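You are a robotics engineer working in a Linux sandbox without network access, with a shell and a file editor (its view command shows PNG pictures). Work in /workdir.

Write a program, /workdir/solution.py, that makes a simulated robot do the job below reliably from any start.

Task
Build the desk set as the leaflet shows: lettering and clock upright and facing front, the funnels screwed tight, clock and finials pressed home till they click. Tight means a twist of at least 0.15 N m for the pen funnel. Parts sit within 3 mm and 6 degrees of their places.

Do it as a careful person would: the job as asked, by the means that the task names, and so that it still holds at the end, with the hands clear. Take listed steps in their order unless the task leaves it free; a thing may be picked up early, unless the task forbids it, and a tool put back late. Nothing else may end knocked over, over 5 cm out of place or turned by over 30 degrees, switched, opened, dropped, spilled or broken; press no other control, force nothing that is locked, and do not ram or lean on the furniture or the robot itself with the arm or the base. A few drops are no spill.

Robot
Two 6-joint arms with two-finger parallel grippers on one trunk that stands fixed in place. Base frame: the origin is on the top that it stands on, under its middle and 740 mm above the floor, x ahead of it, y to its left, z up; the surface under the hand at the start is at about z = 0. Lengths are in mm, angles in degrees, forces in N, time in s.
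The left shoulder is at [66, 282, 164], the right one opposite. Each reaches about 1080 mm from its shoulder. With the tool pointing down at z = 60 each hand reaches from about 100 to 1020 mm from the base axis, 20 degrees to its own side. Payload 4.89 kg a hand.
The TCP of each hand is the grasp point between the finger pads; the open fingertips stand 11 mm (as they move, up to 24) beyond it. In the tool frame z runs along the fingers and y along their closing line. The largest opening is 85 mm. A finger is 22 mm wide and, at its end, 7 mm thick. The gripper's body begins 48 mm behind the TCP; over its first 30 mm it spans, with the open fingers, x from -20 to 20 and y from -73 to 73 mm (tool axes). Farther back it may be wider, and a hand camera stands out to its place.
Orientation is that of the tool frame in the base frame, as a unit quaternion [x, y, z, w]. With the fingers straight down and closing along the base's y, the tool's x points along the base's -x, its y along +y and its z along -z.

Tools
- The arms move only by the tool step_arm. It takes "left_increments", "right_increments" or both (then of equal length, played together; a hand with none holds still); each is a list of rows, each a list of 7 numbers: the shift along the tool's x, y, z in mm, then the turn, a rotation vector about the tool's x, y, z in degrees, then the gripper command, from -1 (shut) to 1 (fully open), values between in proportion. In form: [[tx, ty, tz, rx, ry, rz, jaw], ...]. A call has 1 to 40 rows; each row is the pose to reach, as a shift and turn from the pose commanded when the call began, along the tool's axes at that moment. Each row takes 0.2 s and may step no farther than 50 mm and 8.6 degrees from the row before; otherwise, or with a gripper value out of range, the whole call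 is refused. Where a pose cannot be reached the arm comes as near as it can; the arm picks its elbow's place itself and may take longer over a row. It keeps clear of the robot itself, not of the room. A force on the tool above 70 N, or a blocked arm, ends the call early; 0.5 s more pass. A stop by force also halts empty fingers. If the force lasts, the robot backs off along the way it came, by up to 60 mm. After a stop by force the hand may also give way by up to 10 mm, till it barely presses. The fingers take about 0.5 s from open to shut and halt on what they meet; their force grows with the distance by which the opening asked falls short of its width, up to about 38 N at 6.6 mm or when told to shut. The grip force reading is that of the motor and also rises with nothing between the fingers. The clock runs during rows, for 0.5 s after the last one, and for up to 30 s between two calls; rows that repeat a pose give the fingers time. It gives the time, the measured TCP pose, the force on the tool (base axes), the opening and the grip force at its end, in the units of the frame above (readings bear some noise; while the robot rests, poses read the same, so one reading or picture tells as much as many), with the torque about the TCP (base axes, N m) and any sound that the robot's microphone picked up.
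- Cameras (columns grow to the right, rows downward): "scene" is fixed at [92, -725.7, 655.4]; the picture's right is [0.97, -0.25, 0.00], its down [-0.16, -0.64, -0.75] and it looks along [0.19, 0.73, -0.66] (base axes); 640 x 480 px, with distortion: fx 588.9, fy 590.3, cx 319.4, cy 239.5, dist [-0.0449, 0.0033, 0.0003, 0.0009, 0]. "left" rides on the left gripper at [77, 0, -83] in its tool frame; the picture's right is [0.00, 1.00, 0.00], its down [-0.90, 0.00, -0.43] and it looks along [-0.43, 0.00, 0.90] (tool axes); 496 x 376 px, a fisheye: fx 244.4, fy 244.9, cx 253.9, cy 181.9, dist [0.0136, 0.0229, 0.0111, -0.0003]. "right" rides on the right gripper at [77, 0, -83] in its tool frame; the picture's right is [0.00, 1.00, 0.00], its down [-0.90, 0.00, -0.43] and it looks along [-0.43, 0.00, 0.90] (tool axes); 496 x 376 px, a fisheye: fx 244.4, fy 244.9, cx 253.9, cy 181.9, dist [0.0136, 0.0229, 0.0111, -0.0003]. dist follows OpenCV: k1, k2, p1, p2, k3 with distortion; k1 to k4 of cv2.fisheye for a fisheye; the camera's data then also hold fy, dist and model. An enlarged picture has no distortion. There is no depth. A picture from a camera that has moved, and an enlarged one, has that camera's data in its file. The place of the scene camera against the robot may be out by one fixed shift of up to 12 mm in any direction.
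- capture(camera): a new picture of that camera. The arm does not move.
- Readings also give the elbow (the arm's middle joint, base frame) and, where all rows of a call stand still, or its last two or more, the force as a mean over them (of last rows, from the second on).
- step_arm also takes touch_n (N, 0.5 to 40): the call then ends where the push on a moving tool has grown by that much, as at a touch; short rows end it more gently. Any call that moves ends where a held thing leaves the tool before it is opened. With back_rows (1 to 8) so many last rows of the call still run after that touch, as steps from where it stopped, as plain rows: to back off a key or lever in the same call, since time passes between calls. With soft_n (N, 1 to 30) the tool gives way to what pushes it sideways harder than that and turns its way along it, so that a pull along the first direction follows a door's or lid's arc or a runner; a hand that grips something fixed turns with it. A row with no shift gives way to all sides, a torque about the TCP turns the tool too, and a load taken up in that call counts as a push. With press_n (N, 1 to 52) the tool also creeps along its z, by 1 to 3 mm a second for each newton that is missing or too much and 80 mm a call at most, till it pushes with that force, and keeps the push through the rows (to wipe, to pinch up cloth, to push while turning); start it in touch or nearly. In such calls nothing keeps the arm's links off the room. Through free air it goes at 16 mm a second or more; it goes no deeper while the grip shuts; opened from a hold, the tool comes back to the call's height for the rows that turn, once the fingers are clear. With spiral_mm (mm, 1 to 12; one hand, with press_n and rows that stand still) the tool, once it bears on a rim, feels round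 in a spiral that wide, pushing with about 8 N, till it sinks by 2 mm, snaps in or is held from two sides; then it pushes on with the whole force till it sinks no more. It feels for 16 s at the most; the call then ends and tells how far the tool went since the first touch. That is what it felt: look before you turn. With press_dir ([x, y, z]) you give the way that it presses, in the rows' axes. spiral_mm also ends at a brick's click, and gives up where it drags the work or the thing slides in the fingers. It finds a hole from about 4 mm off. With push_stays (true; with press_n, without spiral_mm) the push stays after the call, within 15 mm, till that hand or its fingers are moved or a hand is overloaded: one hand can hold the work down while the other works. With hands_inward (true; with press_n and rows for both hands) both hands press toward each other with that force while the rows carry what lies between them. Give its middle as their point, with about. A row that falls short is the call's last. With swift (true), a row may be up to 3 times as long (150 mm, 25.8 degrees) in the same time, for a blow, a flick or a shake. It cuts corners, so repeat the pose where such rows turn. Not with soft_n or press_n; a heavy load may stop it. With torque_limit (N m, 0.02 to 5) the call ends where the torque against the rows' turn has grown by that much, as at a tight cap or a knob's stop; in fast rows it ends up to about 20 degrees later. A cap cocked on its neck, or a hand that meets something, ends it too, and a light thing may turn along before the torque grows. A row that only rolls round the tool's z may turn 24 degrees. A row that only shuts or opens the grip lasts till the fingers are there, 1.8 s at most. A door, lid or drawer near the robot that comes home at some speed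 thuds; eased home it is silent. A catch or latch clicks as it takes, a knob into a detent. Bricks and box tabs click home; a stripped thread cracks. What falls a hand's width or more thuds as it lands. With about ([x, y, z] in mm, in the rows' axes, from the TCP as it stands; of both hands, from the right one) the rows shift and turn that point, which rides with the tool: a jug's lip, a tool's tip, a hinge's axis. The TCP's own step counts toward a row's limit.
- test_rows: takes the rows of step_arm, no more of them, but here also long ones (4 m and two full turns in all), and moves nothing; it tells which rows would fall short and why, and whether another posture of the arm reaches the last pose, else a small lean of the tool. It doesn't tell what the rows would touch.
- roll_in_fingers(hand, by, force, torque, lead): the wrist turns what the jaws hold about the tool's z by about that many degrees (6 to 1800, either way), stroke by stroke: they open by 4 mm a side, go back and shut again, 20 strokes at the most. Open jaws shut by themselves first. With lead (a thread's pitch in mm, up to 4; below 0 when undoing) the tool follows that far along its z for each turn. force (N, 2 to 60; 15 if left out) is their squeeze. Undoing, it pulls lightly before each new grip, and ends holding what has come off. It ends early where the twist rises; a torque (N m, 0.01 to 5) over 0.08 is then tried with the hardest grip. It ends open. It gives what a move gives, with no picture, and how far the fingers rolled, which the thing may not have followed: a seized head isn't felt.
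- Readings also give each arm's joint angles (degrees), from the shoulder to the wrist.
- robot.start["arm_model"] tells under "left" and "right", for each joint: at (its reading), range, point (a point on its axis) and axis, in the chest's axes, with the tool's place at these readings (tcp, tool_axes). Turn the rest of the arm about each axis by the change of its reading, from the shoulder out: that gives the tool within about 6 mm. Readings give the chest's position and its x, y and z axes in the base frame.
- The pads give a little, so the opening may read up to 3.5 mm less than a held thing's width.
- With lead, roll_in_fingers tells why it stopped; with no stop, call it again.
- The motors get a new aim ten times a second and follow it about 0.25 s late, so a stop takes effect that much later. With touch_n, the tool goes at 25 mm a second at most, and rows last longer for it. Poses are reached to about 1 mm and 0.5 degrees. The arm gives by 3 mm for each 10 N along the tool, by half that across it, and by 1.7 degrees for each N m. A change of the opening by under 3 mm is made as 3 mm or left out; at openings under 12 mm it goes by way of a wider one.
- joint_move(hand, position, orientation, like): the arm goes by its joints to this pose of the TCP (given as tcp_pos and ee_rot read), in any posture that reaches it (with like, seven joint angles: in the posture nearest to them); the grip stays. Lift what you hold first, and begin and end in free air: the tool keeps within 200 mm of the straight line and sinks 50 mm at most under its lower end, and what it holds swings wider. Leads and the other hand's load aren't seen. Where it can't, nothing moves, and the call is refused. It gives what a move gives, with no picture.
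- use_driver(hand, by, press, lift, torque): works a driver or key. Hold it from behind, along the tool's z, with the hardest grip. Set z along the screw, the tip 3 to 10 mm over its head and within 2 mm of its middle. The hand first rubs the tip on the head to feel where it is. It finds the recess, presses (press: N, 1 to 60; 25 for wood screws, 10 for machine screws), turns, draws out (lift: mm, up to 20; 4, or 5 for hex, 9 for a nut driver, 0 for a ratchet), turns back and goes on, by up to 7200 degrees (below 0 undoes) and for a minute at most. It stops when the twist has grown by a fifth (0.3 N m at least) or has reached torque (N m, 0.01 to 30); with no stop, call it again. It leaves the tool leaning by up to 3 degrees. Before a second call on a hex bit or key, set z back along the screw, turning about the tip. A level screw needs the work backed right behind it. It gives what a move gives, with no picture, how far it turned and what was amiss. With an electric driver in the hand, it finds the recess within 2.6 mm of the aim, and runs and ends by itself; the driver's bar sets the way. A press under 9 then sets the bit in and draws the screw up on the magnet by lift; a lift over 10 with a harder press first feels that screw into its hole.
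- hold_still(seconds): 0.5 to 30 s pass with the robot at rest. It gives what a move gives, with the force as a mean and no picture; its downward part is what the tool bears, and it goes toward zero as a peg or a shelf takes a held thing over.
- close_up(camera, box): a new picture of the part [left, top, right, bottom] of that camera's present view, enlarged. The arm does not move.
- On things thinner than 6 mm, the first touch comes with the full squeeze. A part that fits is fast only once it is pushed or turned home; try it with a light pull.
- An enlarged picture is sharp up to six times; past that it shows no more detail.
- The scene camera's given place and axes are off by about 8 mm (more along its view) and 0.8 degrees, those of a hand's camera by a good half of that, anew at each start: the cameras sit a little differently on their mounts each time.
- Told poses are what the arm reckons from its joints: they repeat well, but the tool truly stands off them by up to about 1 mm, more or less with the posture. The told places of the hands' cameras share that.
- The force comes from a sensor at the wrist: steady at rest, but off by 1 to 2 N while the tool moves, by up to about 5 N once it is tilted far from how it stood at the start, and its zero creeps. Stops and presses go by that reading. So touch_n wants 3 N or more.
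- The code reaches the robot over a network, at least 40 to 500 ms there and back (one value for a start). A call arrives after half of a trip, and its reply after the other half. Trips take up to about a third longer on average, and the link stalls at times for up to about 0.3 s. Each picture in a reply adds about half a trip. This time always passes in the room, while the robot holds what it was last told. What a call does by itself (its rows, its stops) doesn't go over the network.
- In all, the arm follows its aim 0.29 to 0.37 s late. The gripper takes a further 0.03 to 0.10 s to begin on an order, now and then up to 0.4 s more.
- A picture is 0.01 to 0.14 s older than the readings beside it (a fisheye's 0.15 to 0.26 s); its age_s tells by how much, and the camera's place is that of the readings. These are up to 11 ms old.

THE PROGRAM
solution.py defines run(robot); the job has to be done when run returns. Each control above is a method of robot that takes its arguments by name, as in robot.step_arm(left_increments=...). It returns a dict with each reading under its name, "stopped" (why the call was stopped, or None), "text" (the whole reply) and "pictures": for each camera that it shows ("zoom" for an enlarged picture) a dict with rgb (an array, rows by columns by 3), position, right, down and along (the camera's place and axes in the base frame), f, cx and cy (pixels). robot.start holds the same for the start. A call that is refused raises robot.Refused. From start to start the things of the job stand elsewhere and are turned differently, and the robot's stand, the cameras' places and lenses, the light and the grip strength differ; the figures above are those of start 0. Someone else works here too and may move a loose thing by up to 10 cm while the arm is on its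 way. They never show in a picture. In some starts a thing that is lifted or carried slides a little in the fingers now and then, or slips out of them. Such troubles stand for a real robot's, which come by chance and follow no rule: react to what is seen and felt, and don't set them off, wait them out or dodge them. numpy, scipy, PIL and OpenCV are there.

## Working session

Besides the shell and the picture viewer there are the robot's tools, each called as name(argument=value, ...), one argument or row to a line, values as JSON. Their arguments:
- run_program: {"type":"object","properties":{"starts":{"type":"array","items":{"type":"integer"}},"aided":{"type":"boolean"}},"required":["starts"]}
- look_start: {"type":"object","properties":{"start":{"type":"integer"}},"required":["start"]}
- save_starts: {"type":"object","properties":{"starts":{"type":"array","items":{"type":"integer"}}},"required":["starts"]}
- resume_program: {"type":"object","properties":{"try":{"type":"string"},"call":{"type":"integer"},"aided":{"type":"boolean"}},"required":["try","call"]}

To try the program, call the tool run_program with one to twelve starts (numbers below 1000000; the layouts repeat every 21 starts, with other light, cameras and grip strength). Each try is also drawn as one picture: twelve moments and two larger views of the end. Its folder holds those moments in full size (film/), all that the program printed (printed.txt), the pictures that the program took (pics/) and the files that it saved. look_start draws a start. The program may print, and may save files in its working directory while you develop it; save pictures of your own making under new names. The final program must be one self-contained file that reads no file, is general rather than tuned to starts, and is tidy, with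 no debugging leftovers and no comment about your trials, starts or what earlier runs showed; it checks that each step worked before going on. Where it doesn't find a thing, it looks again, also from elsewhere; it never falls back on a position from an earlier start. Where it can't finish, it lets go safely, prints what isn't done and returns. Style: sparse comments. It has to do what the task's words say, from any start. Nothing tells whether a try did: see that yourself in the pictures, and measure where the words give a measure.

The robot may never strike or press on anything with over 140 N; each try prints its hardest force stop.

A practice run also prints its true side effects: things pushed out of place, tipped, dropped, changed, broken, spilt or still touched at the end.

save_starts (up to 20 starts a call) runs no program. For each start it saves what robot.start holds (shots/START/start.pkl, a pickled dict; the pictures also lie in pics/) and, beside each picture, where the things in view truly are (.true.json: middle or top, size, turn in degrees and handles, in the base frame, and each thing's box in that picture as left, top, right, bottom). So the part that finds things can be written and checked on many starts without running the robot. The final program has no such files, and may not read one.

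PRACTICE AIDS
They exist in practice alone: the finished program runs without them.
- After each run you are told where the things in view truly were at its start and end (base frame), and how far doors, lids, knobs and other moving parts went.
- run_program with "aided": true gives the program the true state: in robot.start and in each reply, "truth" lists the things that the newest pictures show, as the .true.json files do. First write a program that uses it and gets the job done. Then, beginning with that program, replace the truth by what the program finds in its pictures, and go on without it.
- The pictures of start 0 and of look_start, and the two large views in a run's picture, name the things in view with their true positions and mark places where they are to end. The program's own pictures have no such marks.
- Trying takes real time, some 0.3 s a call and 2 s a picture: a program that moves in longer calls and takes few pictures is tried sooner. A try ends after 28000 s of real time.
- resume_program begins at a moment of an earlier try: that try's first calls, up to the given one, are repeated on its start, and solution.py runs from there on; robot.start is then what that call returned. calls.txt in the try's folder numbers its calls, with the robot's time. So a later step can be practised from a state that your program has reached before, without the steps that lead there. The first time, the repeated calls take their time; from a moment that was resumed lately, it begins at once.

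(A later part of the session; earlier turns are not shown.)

```bash
cd /workdir; tail -60 runs/060_start98/log.txt | cut -c1-260
```

```text
1632     balk right [-64.9, -86.0, 95.8, 9.9, 90.4, -105.6] [-18.9, -37.3, 99.3, 61.9, 90.4, 1.1] 85.3 17.3 gap 133.2 (np.int64(21), np.int64(12)) trunk -80.2
1632     balks right [59.2, -32.2, 113.9, 79.4, 90.3, 24.4] row 1 (row 1: the arm would meet the robot's body; short by 7.0 mm and 6.0 degrees)
1633     reply right hand out of reach, approached as far as the arm can row 1 (row 1: the arm would meet the robot's body; short by 44.0 mm and 2.0 degrees)
1633     balk right [-64.9, -86.0, 95.8, 9.9, 90.4, -105.6] [-18.9, -37.3, 99.3, 61.9, 90.4, 1.1] 85.3 17.3 gap 133.2 (np.int64(21), np.int64(12)) trunk -80.2
1633     balks right [55.2, -32.4, 119.1, 86.4, 89.9, 16.9] row 1 (row 1: the arm would meet the robot's body; short by 44.0 mm and 2.0 degrees)
1635     reply right hand out of reach, approached as far as the arm can row 7 (row 7: the arm would meet the robot's body; short by 37.0 mm and 8.0 degrees)
1635     balk right [-62.5, -75.8, 92.7, 15.7, 83.4, -75.3] [-18.9, -37.3, 99.3, 61.8, 90.4, 1.1] 85.3 17.3 gap 127.1 (np.int64(21), np.int64(14)) trunk -81.2
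1635     balks right [48.8, -36.9, 112.5, 80.5, 90.8, 43.3] row 7 (row 7: the arm would meet the robot's body; short by 37.0 mm and 8.0 degrees)
1635 Trying again: the right hand was stopped on its way: right hand out of reach, approached as far as the arm can.
1636     reply right hand out of reach, approached as far as the arm can row 1 (row 1: the arm would meet the robot's body; short by 40.0 mm and 4.0 degrees)
1636     balk right [-62.5, -75.8, 92.8, 15.7, 83.4, -75.3] [-18.9, -37.3, 99.3, 61.9, 90.4, 1.1] 85.3 17.3 gap 127.1 (np.int64(21), np.int64(14)) trunk -81.2
1636     balks right [48.3, -35.0, 111.0, 79.3, 90.6, 37.4] row 1 (row 1: the arm would meet the robot's body; short by 40.0 mm and 4.0 degrees)
1638     reply right hand out of reach, approached as far as the arm can row 1 (row 1: the arm would meet the robot's body; short by 44.0 mm and 6.0 degrees)
1638     balk right [-62.5, -75.8, 92.8, 15.7, 83.4, -75.3] [-18.9, -37.3, 99.3, 61.9, 90.4, 1.1] 85.3 17.3 gap 127.1 (np.int64(21), np.int64(14)) trunk -81.2
1638     balks right [48.4, -37.5, 113.8, 81.4, 90.9, 30.3] row 1 (row 1: the arm would meet the robot's body; short by 44.0 mm and 6.0 degrees)
1639     reply right hand out of reach, approached as far as the arm can row 1 (row 1: the arm would meet the robot's body; short by 7.0 mm and 6.0 degrees)
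1639     balk right [-62.5, -75.8, 92.8, 15.7, 83.4, -75.3] [-18.9, -37.3, 99.3, 61.9, 90.4, 1.1] 85.3 17.3 gap 127.1 (np.int64(21), np.int64(14)) trunk -81.2
1639     balks right [48.9, -38.4, 109.0, 74.9, 91.6, 42.0] row 1 (row 1: the arm would meet the robot's body; short by 7.0 mm and 6.0 degrees)
1639 Trying again: the right hand was stopped on its way: right hand out of reach, approached as far as the arm can.
1640     reply right hand out of reach, approached as far as the arm can row 1 (row 1: the arm would meet the robot's body; short by 46.0 mm and 7.0 degrees)
1640     balk right [-62.5, -75.8, 92.8, 15.7, 83.4, -75.3] [-18.9, -37.3, 99.3, 61.9, 90.4, 1.1] 85.3 17.3 gap 127.1 (np.int64(21), np.int64(14)) trunk -81.2
1640     balks right [46.0, -37.9, 113.4, 75.3, 90.4, 32.1] row 1 (row 1: the arm would meet the robot's body; short by 46.0 mm and 7.0 degrees)
1642     reply right hand out of reach, approached as far as the arm can row 1 (row 1: the arm would meet the robot's body; short by 24.0 mm and 7.0 degrees)
1642     balk right [-62.5, -75.8, 92.8, 15.7, 83.4, -75.3] [-18.9, -37.3, 99.3, 61.9, 90.4, 1.1] 85.3 17.3 gap 127.1 (np.int64(21), np.int64(14)) trunk -81.2
1642     balks right [48.3, -36.9, 110.3, 78.0, 90.8, 28.9] row 1 (row 1: the arm would meet the robot's body; short by 24.0 mm and 7.0 degrees)
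1643     reply right hand out of reach, approached as far as the arm can row 1 (row 1: the arm would meet the robot's body; short by 38.0 mm and 6.0 degrees)
1643     balk right [-62.5, -75.8, 92.8, 15.7, 83.4, -75.3] [-18.9, -37.3, 99.3, 61.9, 90.4, 1.1] 85.3 17.3 gap 127.1 (np.int64(21), np.int64(14)) trunk -81.2
1643     balks right [48.0, -37.9, 112.3, 75.7, 94.1, 35.2] row 1 (row 1: the arm would meet the robot's body; short by 38.0 mm and 6.0 degrees)
1643 Trying again: the right hand was stopped on its way: right hand out of reach, approached as far as the arm can.
1646     reply right hand out of reach, approached as far as the arm can row 7 (row 7: the arm would meet the robot's body; short by 29.0 mm and 4.0 degrees)
1646     balk right [-62.2, -75.5, 93.7, 17.2, 82.5, -90.5] [-18.9, -37.3, 99.3, 61.9, 90.4, 1.1] 85.3 17.3 gap 127.3 (np.int64(21), np.int64(14)) trunk -80.2
1646     balks right [46.9, -38.6, 112.1, 79.3, 91.0, 22.4] row 7 (row 7: the arm would meet the robot's body; short by 29.0 mm and 4.0 degrees)
1647     reply right hand out of reach, approached as far as the arm can row 1 (row 1: the arm would meet the robot's body; short by 8.0 mm and 6.0 degrees)
1647     balk right [-62.2, -75.5, 93.7, 17.2, 82.5, -90.4] [-18.9, -37.3, 99.3, 61.9, 90.4, 1.1] 85.3 17.3 gap 127.3 (np.int64(21), np.int64(14)) trunk -80.2
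1647     balks right [46.6, -39.5, 109.5, 74.8, 91.9, 23.3] row 1 (row 1: the arm would meet the robot's body; short by 8.0 mm and 6.0 degrees)
1649     reply right hand out of reach, approached as far as the arm can row 5 (row 5: the arm would meet the robot's body; short by 12.0 mm and 2.0 degrees)
1649     balk right [-62.3, -74.9, 94.5, 19.5, 87.4, -75.4] [-18.9, -37.3, 99.3, 61.9, 90.3, 1.1] 85.3 17.3 gap 127.5 (np.int64(21), np.int64(14)) trunk -79.3
1649     balks right [44.2, -40.7, 109.2, 70.0, 90.8, 33.3] row 5 (row 5: the arm would meet the robot's body; short by 12.0 mm and 2.0 degrees)
1649 Trying again: the right hand was stopped on its way: right hand out of reach, approached as far as the arm can.
1650     reply right hand out of reach, approached as far as the arm can row 1 (row 1: the arm would meet the robot's body; short by 7.0 mm and 6.0 degrees)
1650     balk right [-62.4, -75.1, 94.5, 19.7, 87.5, -74.9] [-18.9, -37.3, 99.3, 61.9, 90.4, 1.1] 85.3 17.3 gap 127.3 (np.int64(21), np.int64(14)) trunk -79.8
1650     balks right [43.8, -40.2, 107.9, 67.8, 91.1, 36.3] row 1 (row 1: the arm would meet the robot's body; short by 7.0 mm and 6.0 degrees)
1652     reply right hand out of reach, approached as far as the arm can row 1 (row 1: the arm would meet the robot's body; short by 30.0 mm and 7.0 degrees)
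1652     balk right [-62.4, -75.1, 94.5, 19.7, 87.5, -74.9] [-18.9, -37.3, 99.3, 61.9, 90.4, 1.1] 85.3 17.3 gap 127.3 (np.int64(21), np.int64(14)) trunk -79.8
1652     balks right [45.2, -38.1, 109.5, 73.1, 90.8, 25.9] row 1 (row 1: the arm would meet the robot's body; short by 30.0 mm and 7.0 degrees)
1653     reply right hand out of reach, approached as far as the arm can row 1 (row 1: the arm would meet the robot's body; short by 23.0 mm and 6.0 degrees)
1653     balk right [-62.4, -75.1, 94.5, 19.7, 87.5, -74.9] [-18.9, -37.3, 99.3, 61.9, 90.4, 1.1] 85.3 17.3 gap 127.3 (np.int64(21), np.int64(14)) trunk -79.8
1653     balks right [45.4, -38.6, 108.9, 72.1, 90.9, 39.2] row 1 (row 1: the arm would meet the robot's body; short by 23.0 mm and 6.0 degrees)
1653 Trying again: the right hand was stopped on its way: right hand out of reach, approached as far as the arm can.
1656     reply right hand out of reach, approached as far as the arm can row 7 (row 7: the arm would meet the robot's body; short by 35.0 mm and 6.0 degrees)
1656     balk right [-62.6, -76.0, 96.4, 20.7, 88.7, -92.0] [-18.9, -37.4, 99.3, 61.9, 90.4, 1.1] 85.3 17.3 gap 126.9 (np.int64(21), np.int64(14)) trunk -81.6
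1656     balks right [42.5, -39.8, 112.6, 70.1, 90.3, 18.0] row 7 (row 7: the arm would meet the robot's body; short by 35.0 mm and 6.0 degrees)
1657     reply right hand out of reach, approached as far as the arm can row 1 (row 1: the arm would meet the robot's body; short by 42.0 mm and 2.0 degrees)
1657     balk right [-62.6, -76.0, 96.3, 20.7, 88.7, -91.9] [-18.9, -37.3, 99.3, 61.9, 90.4, 1.1] 85.3 17.3 gap 127.0 (np.int64(21), np.int64(14)) trunk -81.6
1657     balks right [44.2, -37.5, 110.9, 74.2, 90.4, 12.9] row 1 (row 1: the arm would meet the robot's body; short by 42.0 mm and 2.0 degrees)
1658     reply right hand out of reach, approached as far as the arm can row 1 (row 1: the arm would meet the robot's body; short by 5.0 mm and 7.0 degrees)
1658     balk right [-62.6, -76.0, 96.3, 20.7, 88.7, -91.9] [-18.9, -37.3, 99.3, 61.9, 90.4, 1.1] 85.3 17.3 gap 127.0 (np.int64(21), np.int64(14)) trunk -81.6
1658     balks right [42.7, -41.1, 109.0, 67.1, 91.0, 19.6] row 1 (row 1: the arm would meet the robot's body; short by 5.0 mm and 7.0 degrees)
1658 Trying again: the right hand was stopped on its way: right hand out of reach, approached as far as the arm can.
1658 Not done: the last check.
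```

```bash
cd /workdir; grep -n "" runs/060_start98/log.txt | grep -v "balks\|  reply" | awk -F: '$1>0' | tail -75 | head -50 | cut -c1-240; cat dev/p5_space.py
```

```text
300:1379   width 23.1 44.2 F [-0.4 -0.1  0.7]
301:1381 ckpt 580 held funnel
302:1387   base [-0.29 -0.96  0.3   0.   -0.    0.64] share 0.93
303:1390   load [ 0.04 -0.13 -0.31 -0.04  0.1   0.  ] shares [0.73 0.66 8.  ] 23.1
304:1390   base [-0.42  0.01 -0.48 -0.    0.01 -0.03] share 1.00
305:1392   above [ 0.17  0.49 -0.04  0.12 -0.01 -0.11] push 0.3
306:1394   above [ 0.69 -0.63 -0.34 -0.28 -0.33 -0.11] push 0.8
307:1397   slid None False short 4.14 [-0.64 -0.28 -4.14 -0.28 -0.33  0.04] F [-0.6 -0.6  8.3] 
310:1460   roll None [  0.22  -1.65  -1.44   0.83  -0.75 169.81] 34.7
313:1505   roll the twist at the wrist rose to the torque asked for [ 0.05 -0.64  0.06  0.12  0.15 28.34] 34.7
314:1509   verify funnel [ 0.12  0.35  0.18  0.39  0.78 -0.75] share 0.79 cover 0.54
315:1509 ckpt 594 pen
316:1519   examined pen left [np.float64(0.69)] [ 0.18  0.22 -0.22]
317:1519   at [333.29  92.13  80.48] axis [0.03 0.01 1.  ] yaw -79.3 False
318:1519 pen left tilt 0 to place
319:1523   pre-grasp [ 0.1   0.02 -0.03  0.01  0.01 -0.2 ]
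320:1529   feel  left -0.45 off [-0.12  0.1   0.45  0.16  0.2   0.43] F [ 0.2  0.2 -0.8] 
321:1531   width 8.8 44.1 F [ 0.   0.2 -0.2]
322:1534 ckpt 606 held pen
323:1541   base [ 0.78  0.45 -0.12  0.   -0.   -0.19] share 0.83
324:1541   host [ 0.49  0.01 -0.03  0.01 -1.41  0.08] share 0.98
325:1543   load [ 0.15 -0.37  0.    0.21 -0.    0.  ] shares [0.67 0.6  8.  ] 8.8
326:1543   base [ 1.14 -0.26 -0.1  -0.    0.    0.07] share 0.93
327:1543   host [-0.07  0.37 -0.15  0.45 -1.06  0.11] share 0.86
328:1546   above [-0.2  -0.68 -0.27 -0.21  0.21 -0.06] push 0.3
329:1548   above [ 0.3   0.63  0.04  0.33  0.02 -0.06] push 0.5
330:1553   slid None False short 1.97 [ 0.68  0.49 -1.96  0.21 -0.2  -0.06] F [-0.5 -0.5  7.6] 
331:1556   slid None False short 1.97 [ 0.74  0.36 -1.96  0.21 -0.2  -0.06] F [-0.2 -0.4  7.2] 
332:1560   verify pen [-0.33  0.31 -0.14 -0.68  1.01  0.07] share 0.68 cover 0.18
333:1560 ckpt 619 pen
334:1569   examined pen left [np.float64(0.76)] [-0.44  0.09 -0.44]
335:1569   at [320.97 144.41  80.16] axis [ 0.01 -0.03  1.  ] yaw -79.4 False
336:1569 pen left tilt 0 to place
337:1580   pre-grasp [ 0.35 -0.03 -0.21 -0.05  0.01 -0.3 ]
338:1585   feel  left 0.47 off [ 0.1  -0.48 -0.47  0.08  0.19  0.08] F [ 0.1  0.  -0.2] 
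339:1587   width 8.8 43.6 F [-0.1  0.  -0.1]
340:1590 ckpt 632 held pen
341:1594   base [-1.62  0.02 -0.17  0.    0.    0.01] share 0.87
342:1594   host [-0.13 -0.06 -0.03 -0.17  0.38 -0.  ] share 1.00
343:1604   load [ 0.06  0.2   0.03 -0.18  0.   -0.  ] shares [0.59 0.53 8.  ] 8.8
344:1604   base [-0.31 -0.14 -0.02 -0.    0.    0.04] share 0.67
345:1604   host [-0.04 -0.45 -0.01 -0.74  0.11 -0.04] share 0.93
346:1606   above [ 0.06 -0.35  0.33  0.22  0.1   0.1 ] push 0.4
347:1608   above [ 0.03 -0.26 -0.67  0.43 -0.32 -0.46] push 0.5
348:1613   slid None False short 1.18 [ 0.03 -0.27 -1.17  0.27 -0.12 -0.35] F [ 0.5 -0.1  7.5] 
349:1618   verify pen [-0.12 -0.41 -0.01  0.42 -0.91 -0.04] share 0.52 cover 0.01
351:1628     balk right [-57.5, -87.9, 98.4, 10.6, 90.4, -101.3] [-18.9, -37.3, 99.3, 61.9, 90.4, 1.1] 85.3 17.3 gap 147.9 (np.int64(42), np.int64(21)) trunk -68.3
354:1629     balk right [-64.9, -86.0, 95.8, 9.9, 90.5, -105.6] [-18.9, -37.3, 99.3, 61.9, 90.4, 1.1] 85.3 17.3 gap 133.2 (np.int64(21), np.int64(12)) trunk -80.2
357:1630     balk right [-64.9, -86.0, 95.8, 9.9, 90.4, -105.6] [-18.9, -37.3, 99.3, 61.9, 90.4, 1.1] 85.3 17.3 gap 133.2 (np.int64(21), np.int64(12)) trunk -80.2
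359:1630 Trying again: the right hand was stopped on its way: right hand out of reach, approached as far as the arm can.


# ---------------------------------------------------------------- keeping clear

PARKS = [np.array([a, -38, 100, 62, 90, 0], float) for a in (-20, 20, 60, 95, -60)]
BODY_GAP, FOREARM_GAP, TRUNK_GAP, ARM_GAP = 25.0, 32.0, 13.0, 28.0
LEVERS = np.array([9, 9, 7, 5, 4.5, 1.8])
TRAVEL_GAP = 15.0
UNSEEN = [block((-300, -900, 0), (430, 900, 160)), block((430, -900, 0), (900, 900, 270))]


def arm_beads(hand, q, width=OPEN):
    gripper = np.vstack([PALM, finger_beads(width)[::6]])
    return np.concatenate([hand.arm.links(q), carried(hand.arm.pose(q), gripper)], -2)


class Space:
    """Judges stacks of poses of one hand against the room, the trunk and both arms."""

    def __init__(self, cell, hand, blocks, others):
        self.arm, self.refused, self.blocks, self.others = hand.arm, hand.refused, blocks, others
        self.body, self.daring = cell.body(), cell.daring

    def gaps(self, q, T, width, load):
        links, palm, near = self.arm.links(q), carried(T, PALM), finger_beads(width)
        near = carried(T, near if load is None else np.vstack([near, load]))
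        room = np.minimum(block_gap(self.blocks + self.body, near) - 0.4,
                          block_gap(self.blocks, np.concatenate([palm, (links + BULK)[:, 15:]], 1)) - 6)
        gripper = np.concatenate([palm, near[:, near[0, :, 3] > 5][:, ::2]], 1)
        moving = np.concatenate([gripper, links[:, 6:]], 1)
        own = [block_gap(TRUNK, moving) - TRUNK_GAP,
               gap_between(np.concatenate([gripper, links[:, WRIST]], 1), links[:, UPPER]) - BODY_GAP,
               gap_between(np.concatenate([gripper, links[:, -3:]], 1), links[:, FORE]) - FOREARM_GAP,
               np.max([gap_between(moving, other) for other in self.others], 0) - ARM_GAP]
        shunned = [np.linalg.norm((q - posture) * LEVERS, axis=1) - 20 for posture in self.refused]
        return room, np.min([np.min(own, 0) + self.daring, *shunned], 0)

    def slack(self, poses, width, load=None):
        """The spare distance at each pose; below zero a pose is not to be used."""
        T = np.reshape(poses, (-1, 4, 4))
        q = self.arm.joints(T)
        least = np.full(len(T), -99.0)
        reached = np.flatnonzero(~np.isnan(q[:, 0]))
        for k in range(0, len(reached), 200):
            some = reached[k:k + 200]
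            least[some] = np.minimum(*self.gaps(q[some], T[some], width, load))
        return least.reshape(np.shape(poses)[:-2])

    def swing(self, qa, qb, step):
        return np.linspace(qa, qb, int(np.linalg.norm((qb - qa) * LEVERS) / step) + 2)

    def route(self, start, goal, width, load=None):
        """A clear way from start to goal as a list of poses, or None. A long one rises first; it slows near things."""
        ends = np.array([start, goal])
        q_ends = np.array([self.arm.joints(start, anyhow=True), self.arm.joints(goal)])
        if np.isnan(q_ends).any():
            return None
        room_ends, own_ends = self.gaps(q_ends, ends, width, load)

        def clear(q, widening):
            away = np.linalg.norm((q[:, None] - q_ends) * LEVERS, axis=2)
            some = (away.min(1) < 200) | (np.arange(len(q)) % 3 == (len(q) - 1) % 3)
            room, own = self.gaps(q[some], self.arm.pose(q[some]), width, load)
            wanted = np.minimum(np.minimum(room_ends, 3) - 1 + widening * away[some], TRAVEL_GAP).min(1)
            return np.all(room >= wanted) and np.all(own >= np.minimum(own_ends - 2 + 0.03 * away[some], 0).min(1))

        def joined(qa, qb):
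            return clear(self.swing(qa, qb, 8), 0.08)

        def raised(end, height):
            rise = height - ends[end, 2, 3]
            q = q_ends[end, None]
            if rise > 0:
                q = np.vstack([q, self.arm.joints(np.array(line(ends[end], moved(ends[end], rise * Z), 7)))])
            return list(q[::4]) + [q[-1]] if np.isfinite(q).all() and clear(q, 0.03) else None

        span = np.linalg.norm((q_ends[0] - q_ends[1]) * LEVERS)
        stops = None
        heights = ((0, 150, 210, 270, 340) if span < 330 else
                   (210, 270, 150, 340, 0) if load is None else (110, 160, 210, 270, 340, 0))
        for height in heights:
            out, back = raised(0, height), raised(1, height)
            if out and back and joined(out[-1], back[-1]):
                stops = out + back[::-1]
                break
        if stops is None:
            out, back = (next(filter(None, (raised(end, h) for h in (270, 210, 150))), [q_ends[end]]) for end in (0, 1))
            middle = search(out[-1], back[-1], joined)
            if middle is None:
                return None
            stops = out + middle + back[::-1]
        fine = np.concatenate([self.swing(a, b, 8) for a, b in zip(stops, stops[1:])])
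        poses, way = self.arm.pose(fine), [start]
        strides = minimum_filter1d(np.clip(2.2 * self.gaps(fine, poses, width, load)[0], 12, 46), 9)
        for here, ahead, stride in zip(poses, poses[1:], strides):
            if len(line(way[-1], ahead, stride)) > 1:
                way.append(here)
        return way[1:] + [goal]


def search(qa, qb, joined):
    """Stops between two postures, found by growing a tree from each; None if the trees don't meet."""
    draw = np.random.default_rng(0)
    trees = [[qa]], [[qb]]

    def nearest(tree, q):
        return min(tree, key=lambda branch: np.linalg.norm((branch[-1] - q) * LEVERS))

    for k in range(500):
        aim = qa + (qb - qa) * draw.random() + draw.normal(0, [25, 22, 25, 30, 18, 50]) + [0, -5, -12, -15, 0, 0]
        aim = np.clip(aim, JOINT_RANGE[:, 0] + 3, JOINT_RANGE[:, 1] - 3)
        branch = nearest(trees[k % 2], aim)
        way = aim - branch[-1]
        q = branch[-1] + way * min(1, draw.uniform(60, 400) / np.linalg.norm(way * LEVERS))
        if not joined(branch[-1], q):
            continue
        trees[k % 2].append(branch + [q])
        other = nearest(trees[1 - k % 2], q)
        if joined(q, other[-1]):
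            path = (branch + [q] + other[::-1])[::1 - 2 * (k % 2)]
            stops = [path.pop(0)]
            while path:
                skip = next(i for i in range(len(path) - 1, -1, -1) if i == 0 or joined(stops[-1], path[i]))
                stops, path = stops + [path[skip]], path[skip + 1:]
            return stops
    return None


class Cell:
    """Both hands and what is known to stand round them."""

    def __init__(self, robot):
        self.robot = robot
        self.hands = [Hand(robot, 'left'), Hand(robot, 'right')]
        self.base, self.things, self.fixed = None, [], UNSEEN
        self.tried, self.mirages, self.daring = [], [], 0

    def other(self, hand):
        return self.hands[hand is self.hands[0]]

    def body(self, radius=77):
        """The trunk and the feet of both arms."""
        return TRUNK + [rod(radius, 0, 235, *(hand.arm.foot * hand.arm.mirror)[:2]) for hand in self.hands]

    def loose(self, kind):
        return [thing for thing in self.things if thing.kind is kind and not thing.fitted]

    def space(self, hand, without=(), as_it_is=False):
        """Unless it is taken as it is, the idle arm may be in whichever parking pose suits."""
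        skip = list(without) + [h.held.thing for h in self.hands if h.held]
        blocks = [TABLE, WALL] + self.fixed + [b for t in self.things if t not in skip for b in t.blocks()]
        idle = self.other(hand)
        others = ([arm_beads(idle, idle.q, idle.width)] if as_it_is
                  else [arm_beads(idle, q) for q in PARKS[::2] + PARKS[3:4]])
        return Space(self, hand, blocks, others)

    def drive(self, hand, goal, width=None):
        """Takes the hand to the goal while the other one stays; False if no way is found.

        It first rises, if need be, to where the fingers have room to go to their new width.
        """
        space, width = self.space(hand, as_it_is=True), hand.asked if width is None else width
        if width != hand.asked:
            sweep = np.vstack([finger_beads(w) for w in np.linspace(hand.asked, width, 5)])
            lifts = (moved(hand.T, height * Z) for height in (0, 25, 50, 90, 140))
            roomy = next((T for T in lifts if block_gap(space.blocks, carried(T, sweep)) > 8), None)
            if roomy is None or roomy[2, 3] > hand.T[2, 3] and not self.drive(hand, roomy):
                return False
        way = space.route(hand.T, goal, *((hand.held.width, hand.held.beads()) if hand.held else (width,)))
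        why = way and hand.play([hand.T] * (width != hand.asked) + way, width)
        if why:
            raise Trouble(f'the {hand.name} hand was stopped on its way: {why}')
        return bool(way)

    def park(self, hand, postures):
        return any(self.drive(hand, hand.arm.pose(q)) for q in postures)

    def travel(self, hand, goal, width=None, then=()):
        """Takes the hand to the goal, first parking the other arm clear of it and of the poses that follow."""
        idle = self.other(hand)
        postures = hand.arm.joints(np.array([goal, *then]))
        if np.isnan(postures).any():
            raise Trouble('a pose is out of reach')
        mine = arm_beads(hand, postures).reshape(-1, 4)

        def room(q):
            return min(gap_between(mine, arm_beads(idle, q)), 70)

        if idle.T[2, 3] > 400 and room(idle.q) >= min(50, max(map(room, PARKS)) - 3) and self.drive(hand, goal, width):
            return
        for again in (False, True):
            for q in sorted(PARKS, key=room, reverse=True)[:3]:
                if room(q) > ARM_GAP - 3 and self.drive(idle, idle.arm.pose(q)) and self.drive(hand, goal, width):
                    return
            if not again:
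                self.park(hand, PARKS[:2])
        raise Trouble(f'no clear way for the {hand.name} hand')
```

```bash
cd /workdir; cat dev/p1_core.py dev/p2_arm.py
```

```text
"""Builds the desk set in the leaflet's order with two arms, guided by the hand cameras."""
import itertools
import re
from collections import Counter
from copy import copy

import cv2
import numpy as np
from scipy.ndimage import gaussian_filter1d, minimum_filter1d
from scipy.optimize import least_squares
from scipy.spatial.transform import Rotation

X, Y, Z = np.eye(3)


class Trouble(Exception):
    """A step did not work; the caller may try it again."""


class Lost(Trouble):
    """A thing is not where it was seen."""


# ---------------------------------------------------------------- frames

def frame(p=(0, 0, 0), R=np.eye(3)):
    T = np.eye(4)
    T[:3, :3], T[:3, 3] = R, p
    return T


def shift(x=0.0, y=0.0, z=0.0):
    return frame((x, y, z))


def turn(axis, degrees):
    return frame(R=cv2.Rodrigues(np.asarray(axis, float) * np.radians(degrees))[0])


def inv(T):
    return frame(-T[:3, :3].T @ T[:3, 3], T[:3, :3].T)


def apply(T, points):
    return np.asarray(points, float) @ T[:3, :3].T + T[:3, 3]


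def unit(v):
    return v / (np.linalg.norm(v, axis=-1, keepdims=True) + 1e-12)


def rotvec(R):
    return np.degrees(Rotation.from_matrix(R[:3, :3]).as_rotvec())


def twist(v):
    """The frame with shift v[:3] and rotation vector v[3:] (degrees)."""
    return frame(v[:3], turn(v[3:], 1)[:3, :3])


def untwist(T):
    return np.r_[T[:3, 3], rotvec(T)]


def moved(T, v):
    return frame(T[:3, 3] + v, T[:3, :3])


def yaw_of(T):
    return np.degrees(np.arctan2(T[1, 0], T[0, 0]))


def angle_between(a, b):
    return np.degrees(np.arccos(np.clip(unit(a) @ unit(b), -1, 1)))


def wrap(degrees, period=360):
    return (degrees + period / 2) % period - period / 2


def heading(degrees):
    return np.array([np.cos(np.radians(degrees)), np.sin(np.radians(degrees)), 0])


def upright(p, yaw=0.0):
    return frame(p) @ turn(Z, yaw)


DOWN = turn(Y, 180)


def line(A, B, step=45.0, degrees=7.5):
    """Poses from A (left out) to B, no farther apart than the given steps."""
    v = untwist(inv(A) @ B)
    n = int(np.ceil(max(np.linalg.norm(v[:3]) / step, np.linalg.norm(v[3:]) / degrees, 1)))
    return [A @ twist(v * k / n) for k in range(1, n + 1)]


# ---------------------------------------------------------------- arm model

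OPEN, EMPTY = 85.0, 0.8
JOINT_RANGE = np.array([[-165, 165], [-90, 107], [12, 161], [-61, 268], [12, 165], [-172, 172]], float)
LENS = frame((76.7, 0, -82.9), np.c_[[0, 1, 0], [-0.9027, 0, -0.4302], [-0.4302, 0, 0.9027]])
LENS[:3, :3] = Rotation.from_matrix(LENS[:3, :3]).as_matrix()


def tip(width):
    """How far the fingertips stand beyond the TCP at this opening."""
    return np.sqrt(57.15 ** 2 - (width / 2 - 5.7) ** 2) - 32.7


def beads(a, b, radius, n):
    return np.c_[np.linspace(a, b, n), np.full(n, radius)]


def finger_beads(width):
    """Spheres that fill both fingers and their links, in the tool frame."""
    y, t = width / 2, tip(width)
    knuckle = np.array([0, y + 22.5 + 31 * (1 - width / OPEN) * (1 - 0.1 * width / OPEN) - 4,
                        t - 95 + 6 * (1 - width / OPEN)])
    side = [beads((x, y + 3.6, t - 3.6), (x, y + 3.6, t - 35), 3.6, 8) for x in (-7.4, 0, 7.4)]
    side += [beads((x, y + 0.6, t - 0.6), (x, y + 4.4, t - 0.6), 0.6, 2) for x in (-10.5, 10.5)]
    side += [beads((0, y + 5.5, t - 12), (0, y + 6, t - 36), 5.5, 5)]
    for x in (-7, 7):
        side += [beads((x, y + 8, t - 45), (x, y + 25, t - 50), 7.5, 3),
                 beads((x, y + 25, t - 50), knuckle + (x, 0, 0), 7.5, 6),
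                 beads((x * 1.8, y + 6, t - 47), (x * 1.8, 13, -77), 7, 6)]
    side = np.vstack(side)
    return np.vstack([side, side * [1, -1, 1, 1]])


PALM = np.vstack([beads((0, 0, -66), (0, 0, -66), 20, 1), beads((0, -26, -84), (0, 26, -84), 22, 4),
                  beads((0, 0, -118), (0, 0, -150), 43, 3), beads((-41, 0, -90), (-41, 0, -108), 20, 2),
                  beads((82, -3, -96), (82, 3, -96), 22, 2), beads((45, 0, -118), (66, 0, -108), 13, 3)])


def link_beads():
    """Spheres round the arm as weights on its foot, elbow, wrist and four axes, with their radii."""
    foot, elbow, wrist, up, n, a, z = np.eye(7)
    w = wrist + 134 * n
    upper = [beads(foot - 160 * up, foot - 160 * up, 77, 1), beads(foot - 110 * up, foot + 10 * up, 62, 4),
             beads(foot + 50 * n, foot + 155 * n, 63, 4), beads(foot + 138 * n, elbow + 138 * n, 53, 12)]
    fore = [beads(elbow + 150 * n, elbow + 10 * n, 62, 4), beads(elbow + 7 * n, wrist + 7 * n, 44, 12)]
    hand = [beads(wrist - 10 * n, w, 45, 5), beads(w - 25 * a, w + 100 * a, 45, 5),
            beads(w + 100 * a - 25 * z, w + 100 * a + 90 * z, 44, 5)]
    return np.vstack(upper + fore + hand)


LINKS = link_beads()
UPPER, FORE, WRIST = slice(0, 21), slice(21, 37), slice(37, 52)
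# Against the room the forearm counts as thicker, most of all at its square end.
BULK = np.outer(np.r_[np.zeros(25), np.full(11, 10), 38, np.full(15, 2)], (0, 0, 0, 1))


def dot(a, b):
    return np.sum(a * b, axis=-1, keepdims=True)


def level_axes(q1):
    return (np.concatenate(v, -1) for v in ([np.cos(q1), np.sin(q1), 0 * q1], [-np.sin(q1), np.cos(q1), 0 * q1]))


class Arm:
    """Kinematics of one arm, for single poses or stacks; the left arm is the right one's mirror image."""

    def __init__(self, foot):
        self.foot = np.array([foot[0], -abs(foot[1]), 164.0])
        self.mirror = np.array([1, -np.sign(foot[1]), 1.0])

    def chain(self, q):
        q1, q2, q3, q4, q5, q6 = np.split(np.radians(q), 6, axis=-1)
        u, n = level_axes(q1)
        elbow = self.foot + 425 * (np.sin(q2) * u + np.cos(q2) * Z)
        wrist = elbow + 392 * (np.sin(q2 + q3) * u + np.cos(q2 + q3) * Z)
        pitch = q2 + q3 - q4
        a = np.cos(pitch) * u - np.sin(pitch) * Z
        z = -np.sin(q5) * (np.cos(pitch) * Z + np.sin(pitch) * u) + np.cos(q5) * n
        x = -a * np.cos(q6) - np.cross(z, a) * np.sin(q6)
        return np.stack([self.foot + 0 * n, elbow, wrist, Z + 0 * n, n, a, z, x], -2) * self.mirror

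    def pose(self, q):
        _, _, wrist, _, n, a, z, x = np.moveaxis(self.chain(q), -2, 0)
        T = np.zeros(x.shape[:-1] + (4, 4))
        T[..., :3, :], T[..., 3, 3] = np.stack([x, np.cross(z, x), z, wrist + 134 * n + 100 * a + 242 * z], -1), 1
        return T

    def joints(self, T, anyhow=False):
        """The elbow-up joint angles for tool poses; unless wanted anyhow, NaN where they are out of range."""
        x, z = T[..., :3, 0] * self.mirror, T[..., :3, 2] * self.mirror
        w = T[..., :3, 3] * self.mirror - 242 * z - self.foot
        reach = np.maximum(np.hypot(w[..., :1], w[..., 1:2]), 135)
        q1 = np.arctan2(w[..., 1:2], w[..., :1]) - np.arcsin(134 / reach)
        u, n = level_axes(q1)
        a = unit(np.cross(z, n))
        r, h = dot(w - 100 * a, u), dot(w - 100 * a, Z)
        bend = np.clip((r * r + h * h - 425 ** 2 - 392 ** 2) / (2 * 425 * 392), -1, 1)
        q3 = np.arccos(bend)
        q2 = np.arctan2(r, h) - np.arctan2(392 * np.sin(q3), 425 + 392 * bend)
        q = np.degrees(np.concatenate([q1, q2, q3, q2 + q3 - np.arctan2(-dot(a, Z), dot(a, u)),
                                       np.arccos(np.clip(dot(z, n), -1, 1)),
                                       np.arctan2(-dot(x, np.cross(z, a)), -dot(x, a))], -1))
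        q[..., 0], q[..., 3] = wrap(q[..., 0]), wrap(q[..., 3] - 103) + 103
        fine = np.all((q >= JOINT_RANGE[:, 0]) & (q <= JOINT_RANGE[:, 1]), axis=-1, keepdims=True) & (reach > 150)
        return np.where(fine | anyhow, q, np.nan)

    def links(self, q):
        return with_radii(LINKS[:, :7] @ self.chain(q)[..., :7, :], LINKS[:, 7])


def with_radii(centres, radii):
    return np.concatenate([centres, np.broadcast_to(radii[:, None], centres.shape[:-1] + (1,))], -1)


def carried(T, spheres):
    return with_radii(spheres[:, :3] @ np.swapaxes(T[..., :3, :3], -1, -2) + T[..., None, :3, 3], spheres[:, 3])


def gap_between(a, b):
    """The least distance between two sets of spheres, or between each pair of two stacks of sets."""
    p, q = a[..., :3], np.swapaxes(b[..., :3], -1, -2)
    d = np.sqrt(np.abs(dot(p, p) + np.sum(q * q, axis=-2, keepdims=True) - 2 * p @ q))
    return (d - a[..., 3:] - b[..., None, :, 3]).min((-1, -2))


def block(low, high, T=np.eye(4)):
    low, high = np.array(low, float), np.array(high, float)
    return T @ frame((low + high) / 2), (high - low) / 2


def rod(radius, low, high, x=0.0, y=0.0):
    return shift(x, y, (low + high) / 2), np.array([radius, (high - low) / 2])


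def block_gap(blocks, spheres, far=60.0):
    """The least distance, up to far, from blocks and rods to a set of spheres or to each set of a stack."""
    flat = spheres.reshape(-1, 4)
    centres, least = np.ascontiguousarray(flat[:, :3].T), np.full(len(flat), far)
    low, high = (flat[:, :3] - flat[:, 3:]).min(0) - far, (flat[:, :3] + flat[:, 3:]).max(0) + far
    for T, half in blocks:
        extent = np.abs(T[:3, :3]) @ half[[0, -2, -1]]
        if np.all((T[:3, 3] + extent > low) & (T[:3, 3] - extent < high)):
            d = np.abs(T[:3, :3].T @ (centres - T[:3, 3:]))
            d = (d if len(half) == 3 else np.array([np.hypot(d[0], d[1]), d[2]])) - half[:, None]
            distance = np.sqrt((np.maximum(d, 0) ** 2).sum(0)) + np.minimum(d.max(0), 0)
            least = np.minimum(least, distance - flat[:, 3])
    return least.reshape(spheres.shape[:-1]).min(-1)


TRUNK = [block((-50, -50, 0), (50, 50, 92)), block((-130, -28, 85), (68, 28, 114)),
         block((-26, -26, 0), (26, 26, 1100), shift(z=100) @ turn(Y, -15))]
TABLE, WALL = block((-2000, -2000, -500), (2000, 2000, 0)), block((685, -2000, 0), (2000, 2000, 2000))


class Hand:
    """One arm's controls and readings."""

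    def __init__(self, robot, name):
        self.robot, self.name = robot, name
        self.arm = Arm(robot.start['arm_model'][name]['point'][0])
        self.optics = robot.start['pictures'][name]
        self.reply, self.sounds = robot.start, ''
        self.lens, self.calibrated, self.mounts, self.white = LENS.copy(), False, [], None
        self.asked, self.held, self.refused = OPEN, None, []

    def read(self, what):
        return np.array(self.reply[f'{self.name}_{what}'], float)

    @property
    def T(self):
        return frame(self.read('tcp_pos'), Rotation.from_quat(self.read('ee_rot')).as_matrix())

    @property
    def width(self):
        return float(self.read('gripper_width'))

    @property
    def q(self):
        return np.delete(self.read('joint angles'), 2)

    def rows(self, poses, width):
        jaw, here = float(np.clip(width / 42.5 - 1, -1, 1)), inv(self.T)
        return {f'{self.name}_increments': [[*map(float, untwist(here @ P)), jaw] for P in poses]}

    def note(self, reply):
        self.reply = reply
        CLOCKS.append(reply['t'])  # dbg
        for k in set(reply) - set(self.robot.start) - {'stopped'}:  # dbg
            if not any(w in k for w in ('joints allow', 'mean force', 'stopped in row', 'stops so far', 'hardest press')): log('    reply', k, str(reply[k])[:150])  # dbg
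        if any('out of reach' in k for k in reply): balk(self, reply)  # dbg
        if ('force' in (reply['stopped'] or '') or 'block' in (reply['stopped'] or '')) and 'as was asked' not in reply['stopped']: print('FORCE', self.name, reply['stopped'][:200], self.T[:3, 3])  # dbg
        if any('leant' in k or 'hardest' in k for k in reply) and not hasattr(self, 'told'): self.told = print('LEANT', [k for k in reply if 'leant' in k], self.q.round(1).tolist())  # dbg
        self.sounds += ' '.join(str(v) for k, v in reply.items() if 'sound' in k or 'hear' in k)
        return reply['stopped'] or next((k for k in reply if 'out of reach' in k), None)

    def balks(self, reply, poses):
        """Whether the reply tells of a pose that the arm can't take; its posture is avoided from then on."""
        words = next((v for k, v in reply.items() if 'out of reach' in k or 'fall short' in k), None)
        if words:
            q = self.arm.joints(poses[int(re.search(r'\d+', words)[0]) - 1])
            self.refused += [q] * bool(np.isfinite(q).all())
            log('    balks', self.name, q.round(1).tolist(), words[:90])  # dbg
        return bool(words)

    def reaches(self, *poses):
        poses = [P for A, B in zip([self.T, *poses], poses) for P in line(A, B, 15.0)]
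        return not self.balks(self.robot.test_rows(**self.rows(poses, self.asked)), poses)

    def play(self, poses, width=None, **options):
        """Runs through the poses; returns why it stopped early, or None."""
        self.asked = self.asked if width is None else width
        poses = poses if options else poses + poses[-1:] * 2
        while poses:
            poses = [P for A, B in zip([self.T, *poses], poses) for P in line(A, B, 48.0, 7.6)]
            n, here = 1, inv(self.T)
            while n < min(40, len(poses)) and np.linalg.norm(rotvec(here @ poses[n])) < 95:
                n += 1
            why = self.note(self.robot.step_arm(**self.rows(poses[:n], self.asked), **options))
            if self.held and (self.width < EMPTY or 'left the tool' in (why or '')):
                raise Trouble(f'the {self.held.thing.kind.name} slipped')
            if self.balks(self.reply, poses) or why:
                return why
            poses = poses[n:]
        return None

    def move(self, goal, width=None, step=44.0, **options):
        return self.play(line(self.T, goal, step), width, **options)

    def jaws(self, width):
        self.play([self.T], width)
        return self.width
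```

```bash
cd /workdir; sed -n 349,362p runs/060_start98/log.txt | cut -c1-260; cat dev/p0_dbg.py; tail -22 runs/060_start98/calls.txt | cut -c1-200 | head -5; grep -n "" runs/060_start98/calls.txt | sed -n 640,665p | cut -c1-200
```

```text
1618   verify pen [-0.12 -0.41 -0.01  0.42 -0.91 -0.04] share 0.52 cover 0.01
1628     reply right hand out of reach, approached as far as the arm can row 9 (row 9: the arm would meet the robot's body; short by 7.0 mm and 2.0 degrees)
1628     balk right [-57.5, -87.9, 98.4, 10.6, 90.4, -101.3] [-18.9, -37.3, 99.3, 61.9, 90.4, 1.1] 85.3 17.3 gap 147.9 (np.int64(42), np.int64(21)) trunk -68.3
1628     balks right [65.7, -33.5, 117.2, 83.6, 90.0, 23.7] row 9 (row 9: the arm would meet the robot's body; short by 7.0 mm and 2.0 degrees)
1629     reply right hand out of reach, approached as far as the arm can row 1 (row 1: the arm would meet the robot's body; short by 7.0 mm and 1.0 degrees)
1629     balk right [-64.9, -86.0, 95.8, 9.9, 90.5, -105.6] [-18.9, -37.3, 99.3, 61.9, 90.4, 1.1] 85.3 17.3 gap 133.2 (np.int64(21), np.int64(12)) trunk -80.2
1629     balks right [59.1, -32.7, 113.8, 80.9, 89.9, 19.0] row 1 (row 1: the arm would meet the robot's body; short by 7.0 mm and 1.0 degrees)
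1630     reply right hand out of reach, approached as far as the arm can row 1 (row 1: the arm would meet the robot's body; short by 16.0 mm and 7.0 degrees)
1630     balk right [-64.9, -86.0, 95.8, 9.9, 90.4, -105.6] [-18.9, -37.3, 99.3, 61.9, 90.4, 1.1] 85.3 17.3 gap 133.2 (np.int64(21), np.int64(12)) trunk -80.2
1630     balks right [58.6, -32.4, 115.7, 82.9, 89.9, 24.9] row 1 (row 1: the arm would meet the robot's body; short by 16.0 mm and 7.0 degrees)
1630 Trying again: the right hand was stopped on its way: right hand out of reach, approached as far as the arm can.
1632     reply right hand out of reach, approached as far as the arm can row 1 (row 1: the arm would meet the robot's body; short by 7.0 mm and 6.0 degrees)
1632     balk right [-64.9, -86.0, 95.8, 9.9, 90.4, -105.6] [-18.9, -37.3, 99.3, 61.9, 90.4, 1.1] 85.3 17.3 gap 133.2 (np.int64(21), np.int64(12)) trunk -80.2
1632     balks right [59.2, -32.2, 113.9, 79.4, 90.3, 24.4] row 1 (row 1: the arm would meet the robot's body; short by 7.0 mm and 6.0 degrees)
import pickle, time, base64, types  # dbg
import numpy as np  # dbg
np.set_printoptions(precision=2, suppress=True, linewidth=200)  # dbg
SAVED, CLOCKS, CALLS, RESUME, TRUTH = {}, [], [0], None, {}  # dbg
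STEPS, STOP, SKIP = [], None, ()  # dbg
def exit(): raise SystemExit  # dbg
import builtins, io  # dbg
LOG = io.StringIO()  # dbg
def log(*a): builtins.print('%4.0f' % CLOCKS[-1] if CLOCKS else '', *a, file=LOG if CALLS[0] else None)  # dbg
def print(*a): log(*a); CALLS[0] and builtins.print('%4.0f' % CLOCKS[-1] if CLOCKS else '', *a)  # dbg
def keep(v, name, things=()):  # dbg
    import cv2  # dbg
    SAVED['%03d %s' % (sum('tool' in d for d in SAVED.values()), name)] = dict(png=cv2.imencode('.png', v.rgb)[1], f=v.f, centre=v.centre, tool=v.tool, width=v.width, name=v.hand.name, lens=v.hand.lens, white=v.hand.white,  # dbg
        things=[(t.kind.name, t.pose_in(v).copy(), t.sunk, t.holder is v.hand) for t in things])  # dbg
class Counted:  # dbg
    def __init__(self, robot):  # dbg
        self.robot, self.Refused, self.start = robot, robot.Refused, dict(robot.start)  # dbg
        if RESUME:  # dbg
            self.start.update(RESUME['start']); CALLS[0] = RESUME['call']  # dbg
    def __getattr__(self, name):  # dbg
        def call(**kw):  # dbg
            r = getattr(self.robot, name)(**kw); CALLS[0] += 1  # dbg
            if r.get('truth'): TRUTH['last'] = r['truth']  # dbg
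            return r  # dbg
        return call  # dbg
def mark(cell, steps, name, **more):  # dbg
    ts = cell.things  # dbg
    at = lambda t: next((k for k, u in enumerate(ts) if u is t), None)  # dbg
    s = cell.robot.start  # dbg
    SAVED['ckpt %d %s' % (CALLS[0], name)] = dict(call=CALLS[0], more=more, fixed=list(cell.fixed), base=at(cell.base),  # dbg
        start=dict(arm_model=s['arm_model'], pictures={n: {**s['pictures'][n], 'rgb': s['pictures'][n]['rgb'] * 0} for n in ('left', 'right')}),  # dbg
        things=[(t.kind.name, t.T.copy(), t.sunk, at(t.seat), t.settled) for t in ts], steps=[(at(p.thing), 0) for p in steps],  # dbg
        hands=[(h.lens, h.white, list(h.mounts), h.asked, h.held and (at(h.held.thing), h.held.pose, h.held.width, h.held.point)) for h in cell.hands])  # dbg
    log('ckpt', CALLS[0], name)  # dbg
def restore(cell, steps):  # dbg
    R = RESUME  # dbg
    kinds = {k.name: k for k in globals().values() if isinstance(k, Kind)}  # dbg
    ts = cell.things = [Thing(kinds[n], T, sunk) for n, T, sunk, _, _ in R['things']]  # dbg
    get = lambda k: None if k is None else ts[k]  # dbg
    for t, (*_, seat, settled) in zip(ts, R['things']): t.seat, t.settled, t.oriented, t.fitted = get(seat), settled, seat == R['base'], seat == R['base']  # dbg
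    if len(R['steps']) < len(steps): steps.pop(1); steps[0].kind = CASED_CLOCK  # dbg
    for p, (k, done) in zip(steps, R['steps']): p.thing = get(k)  # dbg
    cell.base, cell.fixed = get(R['base']), R['fixed']  # dbg
    for h in cell.hands: h.calibrated = True  # dbg
    for h, (h.lens, h.white, h.mounts, h.asked, held) in zip(cell.hands, R['hands']):  # dbg
        if held: h.held = Load(ts[held[0]], *(tuple(held[1:]) + (ts[held[0]].kind.grips[0].point,))[:3]); ts[held[0]].holder = h; ts[held[0]].oriented = True  # dbg
    return R['more']  # dbg
def truths(*words):  # dbg
    for t in TRUTH.get('last', ()):  # dbg
        if any(w in t['name'] for w in words): log('    true', t['name'], t['centre'], 'yaw', t['yaw'], 'tilt', t['tilt'])  # dbg
def balk(hand, reply):  # dbg
    other = Hand(hand.robot, 'left' if hand.name == 'right' else 'right'); other.reply = reply  # dbg
    a, b = arm_beads(hand, hand.q, hand.width), arm_beads(other, other.q, other.width)  # dbg
    d = np.linalg.norm(a[:, None, :3] - b[:, :3], axis=2) - a[:, 3:] - b[:, 3]  # dbg
    log('    balk', hand.name, hand.q.round(1).tolist(), other.q.round(1).tolist(), hand.width, other.width, 'gap %.1f' % d.min(), np.unravel_index(d.argmin(), d.shape), 'trunk %.1f' % block_gap(TRUNK, a[6:]))  # dbg
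646 1623.7 s step_arm
647 1627.8 s step_arm
648 1629.1 s step_arm
649 1630.2 s step_arm
650 1631.6 s step_arm
640:640 1606.4 s step_arm
641:641 1608.0 s step_arm
642:642 1613.3 s step_arm
643:643 1615.4 s step_arm
644:644 1617.5 s step_arm
645:645 1617.8 s close_up
646:646 1623.7 s step_arm
647:647 1627.8 s step_arm
648:648 1629.1 s step_arm
649:649 1630.2 s step_arm
650:650 1631.6 s step_arm
651:651 1632.7 s step_arm
652:652 1635.3 s step_arm
653:653 1636.5 s step_arm
654:654 1637.7 s step_arm
655:655 1639.0 s step_arm
656:656 1640.4 s step_arm
657:657 1641.6 s step_arm
658:658 1643.0 s step_arm
659:659 1645.6 s step_arm
660:660 1646.9 s step_arm
661:661 1649.0 s step_arm
662:662 1650.4 s step_arm
663:663 1651.7 s step_arm
664:664 1652.9 s step_arm
665:665 1655.6 s step_arm
```

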